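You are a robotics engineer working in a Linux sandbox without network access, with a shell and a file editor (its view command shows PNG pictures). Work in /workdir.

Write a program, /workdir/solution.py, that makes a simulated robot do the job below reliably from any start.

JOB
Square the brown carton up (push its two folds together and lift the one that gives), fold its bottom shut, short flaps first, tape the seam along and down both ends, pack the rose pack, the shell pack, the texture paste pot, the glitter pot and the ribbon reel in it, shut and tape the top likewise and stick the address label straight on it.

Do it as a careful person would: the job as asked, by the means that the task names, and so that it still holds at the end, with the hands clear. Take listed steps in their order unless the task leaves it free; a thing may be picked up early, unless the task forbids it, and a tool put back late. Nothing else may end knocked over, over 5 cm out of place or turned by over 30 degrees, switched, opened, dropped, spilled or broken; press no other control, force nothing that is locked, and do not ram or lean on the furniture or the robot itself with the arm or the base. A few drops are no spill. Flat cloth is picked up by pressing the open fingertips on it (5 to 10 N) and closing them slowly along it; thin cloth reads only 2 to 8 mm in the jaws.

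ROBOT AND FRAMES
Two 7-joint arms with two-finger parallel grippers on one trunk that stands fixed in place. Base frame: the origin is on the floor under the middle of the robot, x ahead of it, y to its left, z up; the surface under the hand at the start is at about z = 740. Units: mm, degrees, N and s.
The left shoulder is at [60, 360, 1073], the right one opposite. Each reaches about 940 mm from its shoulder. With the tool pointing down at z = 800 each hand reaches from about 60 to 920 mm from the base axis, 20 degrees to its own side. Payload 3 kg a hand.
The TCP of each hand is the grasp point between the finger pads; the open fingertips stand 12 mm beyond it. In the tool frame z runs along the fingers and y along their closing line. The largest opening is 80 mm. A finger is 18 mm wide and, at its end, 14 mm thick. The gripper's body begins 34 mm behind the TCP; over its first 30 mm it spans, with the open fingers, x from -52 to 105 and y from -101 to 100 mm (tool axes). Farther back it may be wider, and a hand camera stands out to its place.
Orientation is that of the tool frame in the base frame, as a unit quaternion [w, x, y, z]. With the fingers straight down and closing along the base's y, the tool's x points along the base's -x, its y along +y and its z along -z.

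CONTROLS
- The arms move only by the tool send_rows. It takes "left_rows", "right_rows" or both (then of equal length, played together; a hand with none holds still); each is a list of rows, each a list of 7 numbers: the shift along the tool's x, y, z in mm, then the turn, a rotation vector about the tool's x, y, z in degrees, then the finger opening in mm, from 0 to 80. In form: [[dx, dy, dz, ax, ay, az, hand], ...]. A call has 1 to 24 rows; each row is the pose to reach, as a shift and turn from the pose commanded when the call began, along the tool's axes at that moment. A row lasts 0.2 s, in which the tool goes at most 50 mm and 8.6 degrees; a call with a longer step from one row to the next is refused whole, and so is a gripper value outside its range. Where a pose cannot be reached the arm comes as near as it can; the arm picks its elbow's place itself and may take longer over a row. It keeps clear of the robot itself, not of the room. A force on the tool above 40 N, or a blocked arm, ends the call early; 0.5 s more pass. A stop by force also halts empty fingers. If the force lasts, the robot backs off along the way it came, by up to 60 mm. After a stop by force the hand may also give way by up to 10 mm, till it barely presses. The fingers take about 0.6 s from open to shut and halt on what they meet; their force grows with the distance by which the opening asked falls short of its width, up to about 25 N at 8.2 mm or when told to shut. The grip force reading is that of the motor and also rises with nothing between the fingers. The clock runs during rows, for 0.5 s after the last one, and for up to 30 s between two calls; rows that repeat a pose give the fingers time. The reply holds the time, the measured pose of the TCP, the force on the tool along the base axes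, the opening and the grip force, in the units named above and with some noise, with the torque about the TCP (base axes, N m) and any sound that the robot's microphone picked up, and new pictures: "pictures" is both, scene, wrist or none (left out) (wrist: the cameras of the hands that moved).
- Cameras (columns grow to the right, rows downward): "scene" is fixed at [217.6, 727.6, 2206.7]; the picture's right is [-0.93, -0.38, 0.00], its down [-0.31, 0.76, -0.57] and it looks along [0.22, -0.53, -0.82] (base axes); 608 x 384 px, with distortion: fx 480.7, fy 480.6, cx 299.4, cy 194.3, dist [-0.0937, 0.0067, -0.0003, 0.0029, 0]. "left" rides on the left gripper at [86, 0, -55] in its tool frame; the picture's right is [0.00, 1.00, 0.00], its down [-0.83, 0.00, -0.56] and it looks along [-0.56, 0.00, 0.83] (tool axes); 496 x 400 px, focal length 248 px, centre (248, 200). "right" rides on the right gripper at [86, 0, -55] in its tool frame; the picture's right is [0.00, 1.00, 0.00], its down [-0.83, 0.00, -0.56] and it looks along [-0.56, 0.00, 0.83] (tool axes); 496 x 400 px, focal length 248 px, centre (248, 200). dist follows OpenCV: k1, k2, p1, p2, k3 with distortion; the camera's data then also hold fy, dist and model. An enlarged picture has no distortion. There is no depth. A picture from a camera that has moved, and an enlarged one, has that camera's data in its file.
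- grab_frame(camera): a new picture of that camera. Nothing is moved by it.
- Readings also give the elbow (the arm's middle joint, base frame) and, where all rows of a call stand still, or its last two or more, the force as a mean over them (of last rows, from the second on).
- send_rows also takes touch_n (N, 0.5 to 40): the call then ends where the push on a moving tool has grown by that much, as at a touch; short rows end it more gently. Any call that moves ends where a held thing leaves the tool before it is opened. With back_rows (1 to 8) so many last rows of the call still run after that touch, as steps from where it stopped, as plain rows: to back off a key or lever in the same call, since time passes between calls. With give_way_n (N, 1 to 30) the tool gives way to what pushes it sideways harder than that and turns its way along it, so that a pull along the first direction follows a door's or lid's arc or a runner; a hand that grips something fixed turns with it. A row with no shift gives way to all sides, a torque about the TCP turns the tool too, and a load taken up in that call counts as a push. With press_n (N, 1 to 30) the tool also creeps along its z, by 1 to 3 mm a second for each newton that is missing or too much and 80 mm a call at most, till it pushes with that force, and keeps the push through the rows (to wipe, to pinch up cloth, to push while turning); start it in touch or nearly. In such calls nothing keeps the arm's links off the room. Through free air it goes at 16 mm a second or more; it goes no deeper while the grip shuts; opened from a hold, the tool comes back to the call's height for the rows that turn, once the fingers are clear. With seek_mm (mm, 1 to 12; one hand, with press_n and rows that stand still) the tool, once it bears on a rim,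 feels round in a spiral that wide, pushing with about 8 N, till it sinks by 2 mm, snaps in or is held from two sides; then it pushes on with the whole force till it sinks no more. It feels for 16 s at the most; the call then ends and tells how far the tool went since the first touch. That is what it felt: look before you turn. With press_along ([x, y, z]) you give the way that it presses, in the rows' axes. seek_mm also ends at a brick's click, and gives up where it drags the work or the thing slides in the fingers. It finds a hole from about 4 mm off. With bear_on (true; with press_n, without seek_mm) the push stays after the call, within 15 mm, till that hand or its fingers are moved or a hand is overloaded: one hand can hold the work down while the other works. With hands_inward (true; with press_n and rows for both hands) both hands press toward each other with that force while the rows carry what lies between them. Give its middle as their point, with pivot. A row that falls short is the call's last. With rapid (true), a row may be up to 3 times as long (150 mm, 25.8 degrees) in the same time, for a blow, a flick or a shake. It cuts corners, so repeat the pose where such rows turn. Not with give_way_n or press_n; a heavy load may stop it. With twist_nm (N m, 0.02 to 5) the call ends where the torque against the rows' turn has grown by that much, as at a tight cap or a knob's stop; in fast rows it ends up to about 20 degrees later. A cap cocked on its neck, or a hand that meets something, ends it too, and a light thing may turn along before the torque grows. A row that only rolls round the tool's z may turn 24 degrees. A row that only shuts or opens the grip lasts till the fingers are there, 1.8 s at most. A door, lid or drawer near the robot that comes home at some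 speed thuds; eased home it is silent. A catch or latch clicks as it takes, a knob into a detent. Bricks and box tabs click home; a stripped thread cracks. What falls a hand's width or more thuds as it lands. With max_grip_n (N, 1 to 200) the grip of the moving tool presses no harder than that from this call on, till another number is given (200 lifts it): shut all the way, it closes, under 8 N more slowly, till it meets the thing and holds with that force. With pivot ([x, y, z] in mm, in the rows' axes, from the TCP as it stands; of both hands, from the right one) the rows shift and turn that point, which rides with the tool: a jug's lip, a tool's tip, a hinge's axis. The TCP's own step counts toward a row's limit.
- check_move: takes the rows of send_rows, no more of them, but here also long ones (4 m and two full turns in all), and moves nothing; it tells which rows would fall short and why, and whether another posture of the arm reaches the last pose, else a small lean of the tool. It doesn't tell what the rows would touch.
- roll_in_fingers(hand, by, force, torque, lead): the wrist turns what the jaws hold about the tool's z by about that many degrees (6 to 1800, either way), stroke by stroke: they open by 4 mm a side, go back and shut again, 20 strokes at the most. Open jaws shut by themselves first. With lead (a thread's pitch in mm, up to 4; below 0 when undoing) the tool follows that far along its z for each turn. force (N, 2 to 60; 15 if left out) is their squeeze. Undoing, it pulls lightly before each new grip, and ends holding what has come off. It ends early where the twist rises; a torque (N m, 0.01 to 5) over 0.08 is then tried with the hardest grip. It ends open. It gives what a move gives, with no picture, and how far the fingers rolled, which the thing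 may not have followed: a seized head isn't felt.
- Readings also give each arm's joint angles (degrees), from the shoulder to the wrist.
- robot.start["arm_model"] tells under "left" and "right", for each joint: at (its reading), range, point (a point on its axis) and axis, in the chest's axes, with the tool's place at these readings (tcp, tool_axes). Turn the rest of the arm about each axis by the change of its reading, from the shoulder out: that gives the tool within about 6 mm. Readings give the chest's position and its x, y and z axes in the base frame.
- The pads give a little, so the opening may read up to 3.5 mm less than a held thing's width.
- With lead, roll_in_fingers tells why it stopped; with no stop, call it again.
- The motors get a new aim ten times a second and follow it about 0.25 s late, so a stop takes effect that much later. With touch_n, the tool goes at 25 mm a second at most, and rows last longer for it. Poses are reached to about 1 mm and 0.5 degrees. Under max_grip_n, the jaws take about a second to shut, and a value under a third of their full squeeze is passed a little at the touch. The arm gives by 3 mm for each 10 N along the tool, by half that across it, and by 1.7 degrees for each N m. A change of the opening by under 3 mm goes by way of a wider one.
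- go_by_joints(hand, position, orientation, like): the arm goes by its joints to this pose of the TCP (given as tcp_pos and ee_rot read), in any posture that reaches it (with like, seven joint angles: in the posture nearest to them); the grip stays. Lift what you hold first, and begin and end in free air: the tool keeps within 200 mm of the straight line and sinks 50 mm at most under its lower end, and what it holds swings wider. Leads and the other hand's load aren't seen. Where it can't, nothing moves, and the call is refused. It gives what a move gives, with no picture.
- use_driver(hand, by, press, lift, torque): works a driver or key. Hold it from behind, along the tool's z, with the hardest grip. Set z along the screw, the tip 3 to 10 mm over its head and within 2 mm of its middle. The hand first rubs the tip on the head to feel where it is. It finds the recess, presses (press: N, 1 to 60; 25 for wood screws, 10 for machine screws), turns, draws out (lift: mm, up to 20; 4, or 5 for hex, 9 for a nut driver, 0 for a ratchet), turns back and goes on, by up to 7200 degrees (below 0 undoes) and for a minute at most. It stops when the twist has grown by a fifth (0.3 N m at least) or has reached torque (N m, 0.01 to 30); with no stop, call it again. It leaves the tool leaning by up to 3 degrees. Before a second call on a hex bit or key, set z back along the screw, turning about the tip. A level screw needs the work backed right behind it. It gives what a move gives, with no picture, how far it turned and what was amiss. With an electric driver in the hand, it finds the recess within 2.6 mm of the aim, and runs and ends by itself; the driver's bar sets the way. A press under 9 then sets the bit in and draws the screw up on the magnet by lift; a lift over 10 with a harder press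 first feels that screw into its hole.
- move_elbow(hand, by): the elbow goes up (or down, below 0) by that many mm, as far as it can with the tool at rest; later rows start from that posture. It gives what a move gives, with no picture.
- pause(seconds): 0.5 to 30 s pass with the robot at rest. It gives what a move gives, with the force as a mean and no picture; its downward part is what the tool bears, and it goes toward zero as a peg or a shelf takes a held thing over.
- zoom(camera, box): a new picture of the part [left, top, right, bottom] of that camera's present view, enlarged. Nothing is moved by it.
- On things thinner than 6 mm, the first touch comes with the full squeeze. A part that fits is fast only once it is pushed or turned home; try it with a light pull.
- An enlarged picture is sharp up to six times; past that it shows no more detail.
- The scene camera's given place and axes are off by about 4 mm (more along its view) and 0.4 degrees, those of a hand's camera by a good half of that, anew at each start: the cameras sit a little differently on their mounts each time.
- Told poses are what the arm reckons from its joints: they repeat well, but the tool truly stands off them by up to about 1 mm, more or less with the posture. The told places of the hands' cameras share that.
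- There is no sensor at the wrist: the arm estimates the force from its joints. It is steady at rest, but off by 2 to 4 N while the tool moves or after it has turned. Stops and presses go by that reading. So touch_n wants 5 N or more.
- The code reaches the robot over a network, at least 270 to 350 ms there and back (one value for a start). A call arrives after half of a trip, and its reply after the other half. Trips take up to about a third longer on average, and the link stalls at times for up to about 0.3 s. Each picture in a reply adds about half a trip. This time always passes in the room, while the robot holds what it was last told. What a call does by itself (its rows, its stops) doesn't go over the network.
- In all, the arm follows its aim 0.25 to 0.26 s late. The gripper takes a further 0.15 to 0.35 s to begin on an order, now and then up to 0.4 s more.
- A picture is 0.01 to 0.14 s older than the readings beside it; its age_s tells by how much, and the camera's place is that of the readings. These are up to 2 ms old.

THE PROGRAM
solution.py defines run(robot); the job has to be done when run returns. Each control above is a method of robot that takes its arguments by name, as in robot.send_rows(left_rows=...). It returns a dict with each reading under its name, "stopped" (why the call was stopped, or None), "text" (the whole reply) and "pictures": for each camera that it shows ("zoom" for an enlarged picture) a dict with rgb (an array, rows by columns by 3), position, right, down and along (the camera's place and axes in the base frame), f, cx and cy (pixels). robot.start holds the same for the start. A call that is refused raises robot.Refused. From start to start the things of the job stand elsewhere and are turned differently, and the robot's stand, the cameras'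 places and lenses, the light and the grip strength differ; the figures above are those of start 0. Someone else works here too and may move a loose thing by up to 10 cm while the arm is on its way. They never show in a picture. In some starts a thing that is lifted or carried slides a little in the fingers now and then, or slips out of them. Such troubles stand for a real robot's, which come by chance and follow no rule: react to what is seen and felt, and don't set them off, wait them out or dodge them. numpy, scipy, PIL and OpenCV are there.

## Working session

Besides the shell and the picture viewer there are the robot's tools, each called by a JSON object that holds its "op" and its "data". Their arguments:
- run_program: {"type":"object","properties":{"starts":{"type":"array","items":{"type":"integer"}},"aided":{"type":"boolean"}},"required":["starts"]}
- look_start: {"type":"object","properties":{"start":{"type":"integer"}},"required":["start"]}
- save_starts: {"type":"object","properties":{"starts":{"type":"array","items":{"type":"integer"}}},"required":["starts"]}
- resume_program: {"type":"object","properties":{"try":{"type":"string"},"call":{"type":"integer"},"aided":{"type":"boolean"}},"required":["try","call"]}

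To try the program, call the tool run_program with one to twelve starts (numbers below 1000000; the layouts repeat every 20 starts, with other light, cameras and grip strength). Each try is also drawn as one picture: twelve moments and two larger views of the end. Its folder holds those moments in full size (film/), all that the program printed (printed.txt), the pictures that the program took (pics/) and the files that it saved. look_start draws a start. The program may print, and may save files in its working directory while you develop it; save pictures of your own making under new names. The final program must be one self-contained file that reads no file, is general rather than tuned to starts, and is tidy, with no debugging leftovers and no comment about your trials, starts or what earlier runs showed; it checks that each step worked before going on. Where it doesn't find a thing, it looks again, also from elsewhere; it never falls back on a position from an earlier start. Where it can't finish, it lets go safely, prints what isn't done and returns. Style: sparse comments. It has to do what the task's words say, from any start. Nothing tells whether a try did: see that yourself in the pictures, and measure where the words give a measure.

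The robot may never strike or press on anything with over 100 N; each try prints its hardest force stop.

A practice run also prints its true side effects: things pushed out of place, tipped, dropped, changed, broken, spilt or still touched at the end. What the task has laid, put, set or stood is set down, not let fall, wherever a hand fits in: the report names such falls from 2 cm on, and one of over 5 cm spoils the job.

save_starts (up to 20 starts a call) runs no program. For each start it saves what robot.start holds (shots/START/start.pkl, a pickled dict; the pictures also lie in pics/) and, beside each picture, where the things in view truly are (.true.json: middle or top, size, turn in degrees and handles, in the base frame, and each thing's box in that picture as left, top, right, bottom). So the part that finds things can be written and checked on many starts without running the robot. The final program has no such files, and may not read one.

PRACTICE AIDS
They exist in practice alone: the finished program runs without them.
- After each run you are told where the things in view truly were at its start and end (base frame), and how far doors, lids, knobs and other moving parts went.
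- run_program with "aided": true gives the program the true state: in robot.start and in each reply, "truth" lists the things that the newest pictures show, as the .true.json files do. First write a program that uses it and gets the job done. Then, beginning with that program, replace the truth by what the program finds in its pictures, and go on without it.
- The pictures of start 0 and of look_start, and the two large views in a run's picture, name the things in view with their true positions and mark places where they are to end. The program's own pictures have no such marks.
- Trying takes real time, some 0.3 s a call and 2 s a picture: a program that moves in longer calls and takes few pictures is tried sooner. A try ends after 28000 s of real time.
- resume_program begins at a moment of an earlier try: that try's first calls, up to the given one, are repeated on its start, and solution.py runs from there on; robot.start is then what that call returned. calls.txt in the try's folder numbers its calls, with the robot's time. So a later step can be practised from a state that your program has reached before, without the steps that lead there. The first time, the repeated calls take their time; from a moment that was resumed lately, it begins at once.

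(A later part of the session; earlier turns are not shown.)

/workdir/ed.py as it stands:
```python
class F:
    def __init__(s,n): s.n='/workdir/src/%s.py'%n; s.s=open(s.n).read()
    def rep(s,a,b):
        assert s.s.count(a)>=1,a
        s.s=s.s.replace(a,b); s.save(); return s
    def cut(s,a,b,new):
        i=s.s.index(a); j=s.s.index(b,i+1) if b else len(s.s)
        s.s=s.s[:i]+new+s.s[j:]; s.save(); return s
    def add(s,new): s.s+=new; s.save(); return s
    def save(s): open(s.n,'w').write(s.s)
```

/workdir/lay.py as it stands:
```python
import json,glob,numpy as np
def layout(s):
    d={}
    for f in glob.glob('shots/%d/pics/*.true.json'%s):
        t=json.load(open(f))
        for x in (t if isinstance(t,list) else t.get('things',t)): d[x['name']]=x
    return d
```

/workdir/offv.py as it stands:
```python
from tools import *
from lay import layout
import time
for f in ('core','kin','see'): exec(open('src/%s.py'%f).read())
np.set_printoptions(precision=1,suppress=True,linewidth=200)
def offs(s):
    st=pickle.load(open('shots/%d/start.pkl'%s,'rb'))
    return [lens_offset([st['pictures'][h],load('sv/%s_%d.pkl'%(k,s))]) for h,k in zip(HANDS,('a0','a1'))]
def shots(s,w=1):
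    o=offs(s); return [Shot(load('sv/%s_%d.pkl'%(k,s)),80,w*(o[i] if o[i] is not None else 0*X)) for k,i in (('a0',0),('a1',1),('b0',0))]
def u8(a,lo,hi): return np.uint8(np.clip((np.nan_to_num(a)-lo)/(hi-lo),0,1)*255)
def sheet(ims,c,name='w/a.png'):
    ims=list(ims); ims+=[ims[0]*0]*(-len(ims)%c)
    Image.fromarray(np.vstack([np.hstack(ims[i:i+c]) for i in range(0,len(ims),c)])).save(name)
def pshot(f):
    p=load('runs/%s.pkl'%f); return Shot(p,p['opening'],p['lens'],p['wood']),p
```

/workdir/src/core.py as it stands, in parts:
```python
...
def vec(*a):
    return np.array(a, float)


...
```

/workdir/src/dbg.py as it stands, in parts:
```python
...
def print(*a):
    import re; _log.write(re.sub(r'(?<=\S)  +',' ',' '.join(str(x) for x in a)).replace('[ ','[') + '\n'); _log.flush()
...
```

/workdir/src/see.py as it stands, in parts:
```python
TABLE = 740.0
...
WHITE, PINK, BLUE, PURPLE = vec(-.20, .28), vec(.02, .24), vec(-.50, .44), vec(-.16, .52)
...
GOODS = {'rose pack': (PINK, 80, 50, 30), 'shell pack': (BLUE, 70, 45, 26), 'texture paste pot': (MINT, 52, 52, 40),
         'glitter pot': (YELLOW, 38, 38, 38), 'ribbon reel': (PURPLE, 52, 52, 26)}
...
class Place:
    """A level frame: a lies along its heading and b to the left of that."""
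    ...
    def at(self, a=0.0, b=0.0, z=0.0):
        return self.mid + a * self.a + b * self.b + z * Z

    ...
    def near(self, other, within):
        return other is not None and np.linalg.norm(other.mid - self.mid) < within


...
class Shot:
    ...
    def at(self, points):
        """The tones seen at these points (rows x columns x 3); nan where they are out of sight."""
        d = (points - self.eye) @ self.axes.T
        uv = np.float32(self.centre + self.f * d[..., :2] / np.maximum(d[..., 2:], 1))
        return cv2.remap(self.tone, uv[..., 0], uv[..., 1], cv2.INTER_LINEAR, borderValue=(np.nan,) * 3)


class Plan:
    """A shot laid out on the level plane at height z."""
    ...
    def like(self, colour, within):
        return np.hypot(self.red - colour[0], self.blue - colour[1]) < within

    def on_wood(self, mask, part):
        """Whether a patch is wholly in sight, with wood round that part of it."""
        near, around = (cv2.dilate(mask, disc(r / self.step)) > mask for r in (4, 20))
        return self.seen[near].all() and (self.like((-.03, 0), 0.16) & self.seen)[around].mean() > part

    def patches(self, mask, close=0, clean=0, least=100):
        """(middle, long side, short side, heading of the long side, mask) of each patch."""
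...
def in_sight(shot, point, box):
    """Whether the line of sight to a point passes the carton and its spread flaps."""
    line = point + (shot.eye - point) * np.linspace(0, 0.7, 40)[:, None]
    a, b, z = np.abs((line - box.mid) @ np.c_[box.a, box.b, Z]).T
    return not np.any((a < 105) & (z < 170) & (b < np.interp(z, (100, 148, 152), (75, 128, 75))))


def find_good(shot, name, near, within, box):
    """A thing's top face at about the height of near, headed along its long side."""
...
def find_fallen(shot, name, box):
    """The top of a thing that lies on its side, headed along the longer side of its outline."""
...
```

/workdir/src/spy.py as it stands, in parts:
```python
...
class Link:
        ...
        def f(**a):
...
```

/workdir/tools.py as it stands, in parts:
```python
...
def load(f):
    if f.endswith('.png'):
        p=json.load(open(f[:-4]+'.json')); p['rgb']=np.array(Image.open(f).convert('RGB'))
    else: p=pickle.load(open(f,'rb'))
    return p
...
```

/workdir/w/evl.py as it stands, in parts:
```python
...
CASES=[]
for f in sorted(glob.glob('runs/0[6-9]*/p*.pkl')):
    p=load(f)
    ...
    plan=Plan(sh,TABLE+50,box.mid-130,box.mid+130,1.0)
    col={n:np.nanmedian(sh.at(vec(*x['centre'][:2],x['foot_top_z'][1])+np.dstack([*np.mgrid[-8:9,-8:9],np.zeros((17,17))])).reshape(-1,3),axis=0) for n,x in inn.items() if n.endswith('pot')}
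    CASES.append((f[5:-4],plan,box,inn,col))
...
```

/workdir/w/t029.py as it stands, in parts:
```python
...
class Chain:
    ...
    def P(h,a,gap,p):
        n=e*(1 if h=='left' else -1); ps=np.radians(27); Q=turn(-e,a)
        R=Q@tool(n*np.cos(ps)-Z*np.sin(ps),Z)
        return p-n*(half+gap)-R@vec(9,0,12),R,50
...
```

```bash
cd /workdir && cat > w/evg.py <<'E'
from offv import *
import glob,collections,multiprocessing as mp,warnings,os
warnings.simplefilter('ignore'); cv2.setNumThreads(1); np.set_printoptions(precision=2)
def one(f):
    p=load(f)
    if not p.get('truth') or p.get('wood') is None or not({'hunt','feel'}&set(p.get('by',[]))): return []
    sh,p=pshot(f[5:-4]); box=Place(p['near']['mid'],p['near']['deg'],TABLE); out=[]
    T={x['name']:x for x in p['truth']}
    for n in GOODS:
        x=T.get(n); feel='feel' in p['by']
        if feel and p['step'] not in n: continue
        up=x and x['tilt']<5 and x['foot_top_z'][0]<747 and np.linalg.norm(box.mid[:2]-x['centre'][:2])>130
        top=x and vec(*x['centre'][:2],x['foot_top_z'][1])
        if feel and not up: continue
        r=find_good(sh,n,top,120,box) if feel else find_good(sh,n,vec(*sh.eye[:2],TABLE+6+GOODS[n][3]),420,box)
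        if up and (feel or np.linalg.norm(sh.eye[:2]-top[:2])<200 and in_sight(sh,top,box)):
            ring=sh.at(top+np.dstack([*np.mgrid[-45:46:15,-45:46:15],np.zeros((7,7))]))
            if not feel and not np.isfinite(ring).all(): continue
            c=np.nanmedian(sh.at(top+np.dstack([*np.mgrid[-8:9,-8:9],np.zeros((17,17))])).reshape(-1,3),axis=0)
            out.append((f[5:-4],n,'feel' if feel else 'hunt',r and np.linalg.norm((r.mid-top)[:2]),c))
        elif r and (not x or np.linalg.norm((r.mid-top)[:2])>30): out.append((f[5:-4],n,'false',0,r.mid))
        if not feel and not r and FALL:
            r=find_fallen(sh,n,box)
            if r and (not x or np.linalg.norm((r.mid-top)[:2])>30 or up): out.append((f[5:-4],n,'falsefallen',0,r.mid))
    return out
def report(fall=False):
    global FALL; FALL=fall
    with mp.Pool(2) as P: R=sum(P.map(one,sorted(glob.glob('runs/0[6-9]*/p*.pkl')+glob.glob('runs/1*/p*.pkl'))),[])
    by=collections.defaultdict(list)
    for r in R: by[r[1:3]].append(r)
    for k,v in sorted(by.items()):
        e=[r[3] for r in v if r[3] is not None]; print(k,len(v),'missed',len(v)-len(e),'err',np.percentile(e,[50,95,100]))
    pickle.dump(R,open('w/evg.pkl','wb')); return R
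E
time (cat w/evg.py; echo "R=report(True)
for r in R:
    if r[3] is None and r[2]=='feel' or r[2].startswith('false'): print(r[0],r[1],r[2],r[4])") | python3 - | head -60
```

```text
('glitter pot', 'falsefallen') 11 missed 0 err [0. 0. 0.]
('glitter pot', 'feel') 27 missed 0 err [0.95 2.02 2.75]
('glitter pot', 'hunt') 136 missed 18 err [1.35 2.86 3.57]
('ribbon reel', 'feel') 28 missed 0 err [0.89 1.66 2.75]
('ribbon reel', 'hunt') 267 missed 1 err [1.32 2.99 5.32]
('rose pack', 'false') 8 missed 0 err [0. 0. 0.]
('rose pack', 'feel') 28 missed 0 err [0.72 1.66 2.32]
('rose pack', 'hunt') 41 missed 2 err [1.39 2.93 3.31]
('shell pack', 'feel') 31 missed 0 err [1.01 1.94 3.22]
('shell pack', 'hunt') 82 missed 0 err [1.63 3.02 3.3 ]
('texture paste pot', 'feel') 28 missed 0 err [1.38 3.21 5.92]
('texture paste pot', 'hunt') 100 missed 0 err [1.45 2.7  2.91]
062_start106/p31 rose pack false [ 456.9  -182.14  776.  ]
068_start205/p22 glitter pot falsefallen [435.91 160.07 781.  ]
068_start205/p28 glitter pot falsefallen [449.76 165.03 781.  ]
069_start205/p01 glitter pot falsefallen [452.6  165.68 781.  ]
074_start228/p37 rose pack false [397.68 411.91 776.  ]
079_start218/p41 rose pack false [546.75 417.13 776.  ]
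081_start220/p41 rose pack false [496.78 411.91 776.  ]
081_start230/p37 rose pack false [448.09 415.11 776.  ]
082_start221/p22 glitter pot falsefallen [509.84 146.74 781.  ]
082_start223/p27 glitter pot falsefallen [567.28  13.77 781.  ]
082_start239/p42 rose pack false [ 276.08 -254.2   776.  ]
082_start255/p38 rose pack false [349.14 412.26 776.  ]
083_start233/p27 glitter pot falsefallen [529.6 194.2 781. ]
083_start238/p22 glitter pot falsefallen [555.75  67.51 781.  ]
083_start238/p38 rose pack false [543.53 412.88 776.  ]
085_start223/p08 glitter pot falsefallen [567.71  13.89 781.  ]
085_start223/p17 glitter pot falsefallen [673.77 571.29 781.  ]
085_start223/p21 glitter pot falsefallen [674.08 570.38 781.  ]
085_start223/p25 glitter pot falsefallen [674.28 570.88 781.  ]
real	2m57.466s
user	4m56.413s
sys	0m26.696s
```

```bash
cd /workdir && python3 - <<'E'
from offv import *
np.set_printoptions(precision=2)
R=load('w/evg.pkl'); ims=[]
for r in R:
    if r[3] is None:
        sh,p=pshot(r[0]); x=[x for x in p['truth'] if x['name']==r[1]][0]; top=vec(*x['centre'][:2],x['foot_top_z'][1])
        print(r[0],r[1][:4],p['step'],r[4],(top-sh.eye)[:2].round(),end=' | ')
        P=top+np.dstack([*np.mgrid[-55:55,-55:55],np.zeros((110,110))]); t=np.nan_to_num(sh.at(P)); m=np.hypot(*(t[...,1:]-GOODS[r[1]][0]).transpose(2,0,1))<.2
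        sh.tone=np.float32(p['rgb']); ims.append(np.vstack([np.uint8(np.nan_to_num(sh.at(P))),np.dstack([m*255]*3).astype('uint8')]))
sheet(ims,11)
print(np.percentile([r[4] for r in R if r[1:3]==('glitter pot','feel')],[0,10,50,90,100],axis=0).T)
E
```

```text
066_start201/p21 glit rose [ 0.41 -0.07 -0.13] [-63.  67.] | 067_start201/p01 glit rose [ 0.4  -0.08 -0.12] [-63.  66.] | 068_start205/p22 glit rose [ 0.36 -0.08 -0.14] [-71.  57.] | 068_start205/p28 glit paste [ 0.46 -0.07 -0.16] [17. 81.] | 068_start207/p21 glit rose [ 0.36 -0.08 -0.09] [113. -55.] | 069_start205/p01 glit x [ 0.47 -0.09 -0.14] [18. 83.] | 074_start228/p21 glit rose [ 0.33 -0.09 -0.04] [-50.  84.] | 079_start214/p22 glit rose [ 0.36 -0.13 -0.07] [-62.  67.] | 079_start216/p22 glit rose [ 0.44 -0.1  -0.03] [-38.  91.] | 079_start218/p41 ribb glitter [ 0.41 -0.22  0.33] [ -19. -182.] | 080_start219/p27 glit paste [ 0.43 -0.09 -0.12] [ 3. 75.] | 081_start219/p28 glit paste [ 0.43 -0.09 -0.12] [ 3. 75.] | 082_start221/p22 glit rose [ 0.38 -0.09 -0.13] [-69.  68.] | 082_start223/p27 glit paste [ 0.37 -0.08 -0.16] [-7. 73.] | 082_start234/p22 glit rose [ 0.47 -0.1  -0.02] [-62.  70.] | 082_start234/p28 glit paste [ 0.42 -0.08 -0.13] [31. 81.] | 083_start223/p22 rose rose [ 0.48 -0.24  0.34] [72. -3.] | 083_start233/p27 glit paste [ 0.39 -0.13 -0.13] [11. 80.] | 083_start238/p22 glit rose [ 0.43 -0.1  -0.15] [-12.  63.] | 085_start223/p01 rose rose [ 0.47 -0.24  0.34] [72. -4.] | 085_start223/p08 glit paste [ 0.37 -0.08 -0.16] [-7. 72.] | [[-0.1  -0.03  0.15  0.28  0.31]
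 [-0.08 -0.06 -0.04 -0.03 -0.02]
 [-0.46 -0.43 -0.39 -0.29 -0.18]]
```

View /workdir/w/a.png

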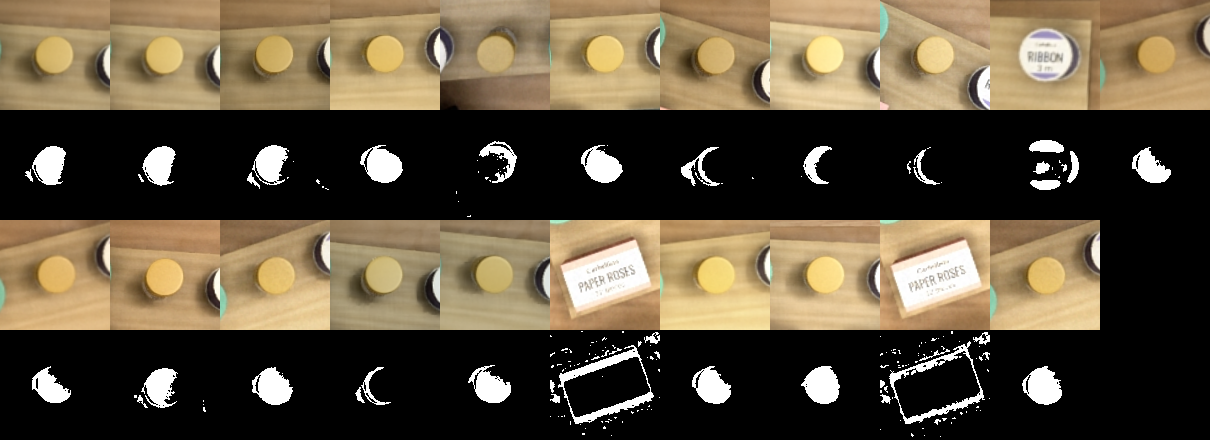

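```bash
cd /workdir && cp src/see.py w/see_before.py && python3 - <<'E'
from ed import F
S=F('see')
S.rep("vec(-.11, -.30)","vec(-.07, -.35)")
S.cut("    tinted = plan.like(colour, 0.2 if pot else 0.14)","    return min(found",'''    found = []
    for spread in (0.2, 0.25, 0.3, 0.35) if pot else (0.14, 0.11):
        tinted = plan.like(colour, spread)
        face = tinted if pot else tinted | plan.like(WHITE, 0.8 * spread) | plan.like((WHITE + colour) / 2, 0.8 * spread)
        for *_, mask in plan.patches(face & plan.seen & (plan.light > -1.2), close=3, clean=6, least=500):
            bright = plan.light > np.percentile(plan.light[mask > 0], 85) - (0.22 if pot else 0.45)
            for mid, long, short, deg, top in plan.patches((mask > 0) & bright, close=4, clean=7, least=500):
                misfit = abs(long - length) + abs(short - width)
                if misfit < 20 and tinted[top > 0].mean() > 0.05 and plan.on_wood(top, 0.3) and in_sight(shot, mid, box):
                    radius = plan.step * np.sqrt(top.sum() / np.pi)
                    unround = np.mean(np.linalg.norm(plan.points[top > 0] - mid, axis=1) > radius) * (length == width)
                    if within < 150 or unround < 0.06:
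                        found.append((misfit + 200 * unround, Place(mid, deg, near[2])))
''')
S.rep('''    return cv2.erode(np.uint8(plan.like(GOODS[name][0], 0.14) & inside), np.ones((2, 2))).sum() > 220''','''    tinted = plan.like(GOODS[name][0], 0.2 if name.endswith('pot') else 0.16) & (plan.light > -0.9)
    return cv2.erode(np.uint8(tinted & inside), np.ones((2, 2))).sum() > (400 if name.endswith('pot') else 220)''')
E
time (cat w/evg.py; echo "R=report(True)
for r in R:
    if r[3] is None or r[3]>4 or r[2].startswith('false'): print(r[0],r[1],r[2],r[3],r[4])") | python3 - | head -50
python3 - <<'E'
from offv import *
C=load('w/lies.pkl')
for k,n in enumerate(GOODS):
    r={True:[],False:[]}; pot=n.endswith('pot')
    for f,t,ins,inn,_ in C:
        if set(inn)-set(list(GOODS)[:k+1]): continue
        t=np.float32(t); m=(np.hypot(*(t[...,1:]-GOODS[n][0]).transpose(2,0,1))<(.2 if pot else .16))&ins&(t[...,0]>-.9)
        v=int(cv2.erode(np.uint8(m),np.ones((2,2))).sum()); r[n in inn].append(v)
        if (v>(400 if pot else 220))!=(n in inn): print('   ',f,n,n in inn,v,len(inn))
    print(n,'in',np.percentile(r[True],[0,5,25,50]).round(),'out',np.percentile(r[False],[50,95,99,100]).round())
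E
```

```text
('glitter pot', 'false') 1 missed 0 err [0. 0. 0.]
('glitter pot', 'falsefallen') 1 missed 0 err [0. 0. 0.]
('glitter pot', 'feel') 27 missed 0 err [1.03 2.04 2.75]
('glitter pot', 'hunt') 136 missed 0 err [1.5  2.97 3.57]
('ribbon reel', 'feel') 28 missed 0 err [0.88 1.71 2.75]
('ribbon reel', 'hunt') 267 missed 0 err [1.3  2.99 5.32]
('rose pack', 'false') 8 missed 0 err [0. 0. 0.]
('rose pack', 'feel') 28 missed 0 err [0.76 1.61 2.25]
('rose pack', 'hunt') 41 missed 2 err [1.33 2.71 3.31]
('shell pack', 'feel') 31 missed 0 err [0.99 1.89 3.22]
('shell pack', 'hunt') 82 missed 0 err [1.54 2.94 3.18]
('texture paste pot', 'feel') 28 missed 0 err [1.28 3.08 5.93]
('texture paste pot', 'hunt') 100 missed 0 err [1.42 2.85 3.13]
062_start106/p31 rose pack false 0 [ 456.9  -182.14  776.  ]
068_start204/p44 glitter pot falsefallen 0 [698.94 744.71 781.  ]
074_start228/p37 rose pack false 0 [398.25 411.8  776.  ]
079_start218/p41 rose pack false 0 [546.75 417.13 776.  ]
079_start218/p41 ribbon reel hunt 4.201291639928225 [ 0.41 -0.22  0.33]
081_start220/p41 rose pack false 0 [497.13 411.82 776.  ]
081_start220/p42 ribbon reel hunt 4.483490204002296 [ 0.44 -0.22  0.34]
081_start230/p37 rose pack false 0 [448.11 415.11 776.  ]
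082_start221/p37 ribbon reel hunt 5.321915051488538 [ 0.38 -0.25  0.32]
082_start234/p29 texture paste pot feel 5.933184921925665 [ 0.21 -0.63  0.2 ]
082_start239/p42 rose pack false 0 [ 276.08 -254.2   776.  ]
082_start255/p38 rose pack false 0 [349.12 412.15 776.  ]
083_start223/p22 rose pack hunt None [ 0.48 -0.24  0.34]
083_start238/p34 glitter pot false 0 [819.82 126.28 784.  ]
083_start238/p38 rose pack false 0 [543.53 412.88 776.  ]
083_start238/p38 ribbon reel hunt 4.634922410600237 [ 0.34 -0.22  0.3 ]
085_start223/p01 rose pack hunt None [ 0.47 -0.24  0.34]
    062_start110/p26 rose pack False 556 0
rose pack in [ 890.  912.  987. 1034.] out [  0.   4. 353. 556.]
    062_start110/p36 shell pack True 133 1
    062_start110/p41 shell pack True 131 1
    062_start110/p49 shell pack True 131 1
    062_start110/p52 shell pack True 104 1
shell pack in [104. 131. 639. 656.] out [0. 0. 0. 0.]
    062_start110/p36 texture paste pot False 792 1
    062_start110/p41 texture paste pot False 847 1
    062_start110/p49 texture paste pot False 774 1
    062_start110/p52 texture paste pot False 817 1
texture paste pot in [ 954. 1483. 2440. 2560.] out [  0.   0. 812. 847.]
    080_start224/p23 glitter pot False 455 1
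    082_start226/p20 glitter pot False 401 0
    083_start226/p21 glitter pot False 407 0
    083_start233/p20 glitter pot False 565 0
glitter pot in [ 572.  659. 1136. 1166.] out [ 25. 324. 422. 565.]
    083_start233/p26 ribbon reel False 1314 2
    083_start233/p29 ribbon reel False 319 3
    083_start233/p32 ribbon reel False 249 4
ribbon reel in [246. 279. 300. 326.] out [   0.    0.  247. 1314.]
real	4m17.959s
user	7m29.337s
sys	0m23.545s
```

```bash
cd /workdir && python3 - <<'E'
from offv import *
ims=[]
for f,top in (('083_start223/p22',vec(668,-13,776)),('081_start220/p41',vec(497,412,776)),('082_start239/p42',vec(276,-254,776)),('083_start238/p34',vec(820,126,784)),('082_start234/p29',vec(414,266,786))):
    sh,p=pshot(f); plan=Plan(sh,top[2],top-100,top+100,1.); box=Place(p['near']['mid'],p['near']['deg'],TABLE)
    m=np.dstack([plan.like(PINK,.14),plan.like(WHITE,.11),plan.like((WHITE+PINK)/2,.11)]); face=m.any(axis=2)
    if top[2]==776:
      for *_, mask in plan.patches(face & plan.seen & (plan.light > -1.2), close=3, clean=6, least=500):
        bright = plan.light > np.percentile(plan.light[mask > 0], 85) -.45
        for mid, long, short, deg, t in plan.patches((mask > 0) & bright, close=4, clean=7, least=500): print(f,mid,round(long),round(short),'tint %.2f white %.2f light %.2f sd %.2f'%(m[...,0][t>0].mean(),m[...,1][t>0].mean(),np.median(plan.light[t>0]),plan.light[t>0].std()),plan.on_wood(t,.3))
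    sh.tone=np.float32(p['rgb']); ims.append(np.vstack([np.uint8(np.nan_to_num(sh.at(plan.points))),np.uint8(m*255)]))
sheet(ims,5)
E
```

```text
083_start223/p22 [639.   75.5 776. ] 40 21 tint 0.00 white 0.90 light 0.51 sd 0.09 True
083_start223/p22 [758.  21. 776.] 66 18 tint 0.00 white 1.00 light 0.51 sd 0.09 True
083_start223/p22 [668.9 -12.3 776. ] 81 51 tint 0.03 white 0.97 light 0.50 sd 0.09 True
081_start220/p41 [572. 457. 776.] 108 48 tint 0.00 white 0.97 light 0.27 sd 0.14 True
081_start220/p41 [496.2 411.8 776. ] 80 42 tint 0.75 white 0.09 light 0.15 sd 0.12 True
082_start239/p42 [ 275.7 -254.1  776. ] 81 39 tint 0.10 white 0.87 light -0.66 sd 0.27 True
082_start239/p42 [ 233. -339.  776.] 52 30 tint 0.00 white 0.98 light -0.82 sd 0.21 False
```

View /workdir/w/a.png

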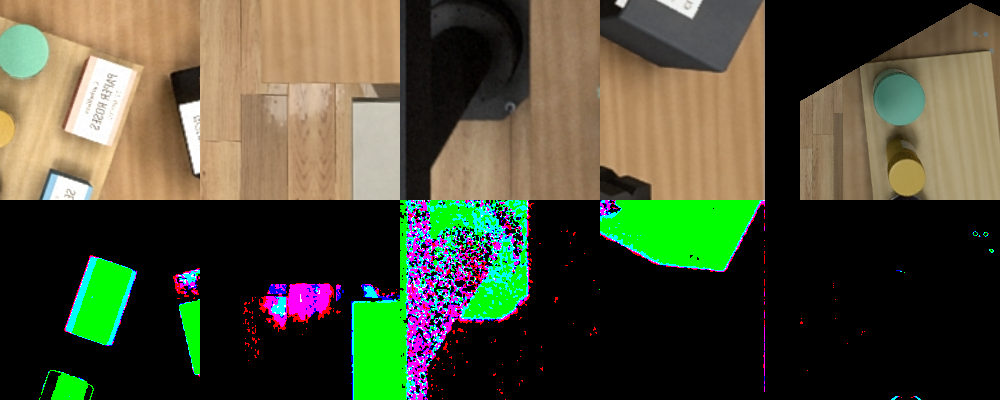

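```bash
cd /workdir && wc -l src/*.py && cat mk.sh && cat ed.py && cat w/evg.py && cat w/evl.py
```

```text
  184 src/core.py
  122 src/dbg.py
  741 src/job.py
   61 src/kin.py
   11 src/main.py
  367 src/see.py
   69 src/spy.py
 1555 total
#!/bin/bash
# usage: mk.sh parts... ; reads the tail from stdin
cd /workdir; ( for p in "$@"; do cat src/$p.py; echo; done; cat ) > solution.py; python3 -m py_compile solution.py
class F:
    def __init__(s,n): s.n='/workdir/src/%s.py'%n; s.s=open(s.n).read()
    def rep(s,a,b):
        assert s.s.count(a)>=1,a
        s.s=s.s.replace(a,b); s.save(); return s
    def cut(s,a,b,new):
        i=s.s.index(a); j=s.s.index(b,i+1) if b else len(s.s)
        s.s=s.s[:i]+new+s.s[j:]; s.save(); return s
    def add(s,new): s.s+=new; s.save(); return s
    def save(s): open(s.n,'w').write(s.s)
from offv import *
import glob,collections,multiprocessing as mp,warnings,os
warnings.simplefilter('ignore'); cv2.setNumThreads(1); np.set_printoptions(precision=2)
def one(f):
    p=load(f)
    if not p.get('truth') or p.get('wood') is None or not({'hunt','feel'}&set(p.get('by',[]))): return []
    sh,p=pshot(f[5:-4]); box=Place(p['near']['mid'],p['near']['deg'],TABLE); out=[]
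    T={x['name']:x for x in p['truth']}
    for n in GOODS:
        x=T.get(n); feel='feel' in p['by']
        if feel and p['step'] not in n: continue
        up=x and x['tilt']<5 and x['foot_top_z'][0]<747 and np.linalg.norm(box.mid[:2]-x['centre'][:2])>130
        top=x and vec(*x['centre'][:2],x['foot_top_z'][1])
        if feel and not up: continue
        r=find_good(sh,n,top,120,box) if feel else find_good(sh,n,vec(*sh.eye[:2],TABLE+6+GOODS[n][3]),420,box)
        if up and (feel or np.linalg.norm(sh.eye[:2]-top[:2])<200 and in_sight(sh,top,box)):
            ring=sh.at(top+np.dstack([*np.mgrid[-45:46:15,-45:46:15],np.zeros((7,7))]))
            if not feel and not np.isfinite(ring).all(): continue
            c=np.nanmedian(sh.at(top+np.dstack([*np.mgrid[-8:9,-8:9],np.zeros((17,17))])).reshape(-1,3),axis=0)
            out.append((f[5:-4],n,'feel' if feel else 'hunt',r and np.linalg.norm((r.mid-top)[:2]),c))
        elif r and (not x or np.linalg.norm((r.mid-top)[:2])>30): out.append((f[5:-4],n,'false',0,r.mid))
        if not feel and not r and FALL:
            r=find_fallen(sh,n,box)
            if r and (not x or np.linalg.norm((r.mid-top)[:2])>30 or up): out.append((f[5:-4],n,'falsefallen',0,r.mid))
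    return out
def report(fall=False):
    global FALL; FALL=fall
    with mp.Pool(2) as P: R=sum(P.map(one,sorted(glob.glob('runs/0[6-9]*/p*.pkl')+glob.glob('runs/1*/p*.pkl'))),[])
    by=collections.defaultdict(list)
    for r in R: by[r[1:3]].append(r)
    for k,v in sorted(by.items()):
        e=[r[3] for r in v if r[3] is not None]; print(k,len(v),'missed',len(v)-len(e),'err',np.percentile(e,[50,95,100]))
    pickle.dump(R,open('w/evg.pkl','wb')); return R
exec(open('offv.py').read()); exec(open('src/job.py').read())
import glob,collections
np.set_printoptions(precision=2)
CASES=[]
for f in sorted(glob.glob('runs/0[6-9]*/p*.pkl')):
    p=load(f)
    if 'see_spread' not in p.get('by',[]) or not p.get('truth') or 'wood' not in p: continue
    sh,p=pshot(f[5:-4]); box=Place(p['near']['mid'],p['near']['deg'],TABLE)
    inn={x['name']:x for x in p['truth'] if x['name'] in GOODS and np.all(np.abs((np.array(x['centre'])-box.mid)@np.c_[box.a,box.b])<(100,70))}
    plan=Plan(sh,TABLE+50,box.mid-130,box.mid+130,1.0)
    col={n:np.nanmedian(sh.at(vec(*x['centre'][:2],x['foot_top_z'][1])+np.dstack([*np.mgrid[-8:9,-8:9],np.zeros((17,17))])).reshape(-1,3),axis=0) for n,x in inn.items() if n.endswith('pot')}
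    CASES.append((f[5:-4],plan,box,inn,col))
pickle.dump([(f,pl.tone.astype('float16'),np.all(np.abs((pl.points-b.mid)@np.c_[b.a,b.b])<(100,70),axis=2),list(i),c) for f,pl,b,i,c in CASES],open('w/lies.pkl','wb'))
print(len(CASES))
```

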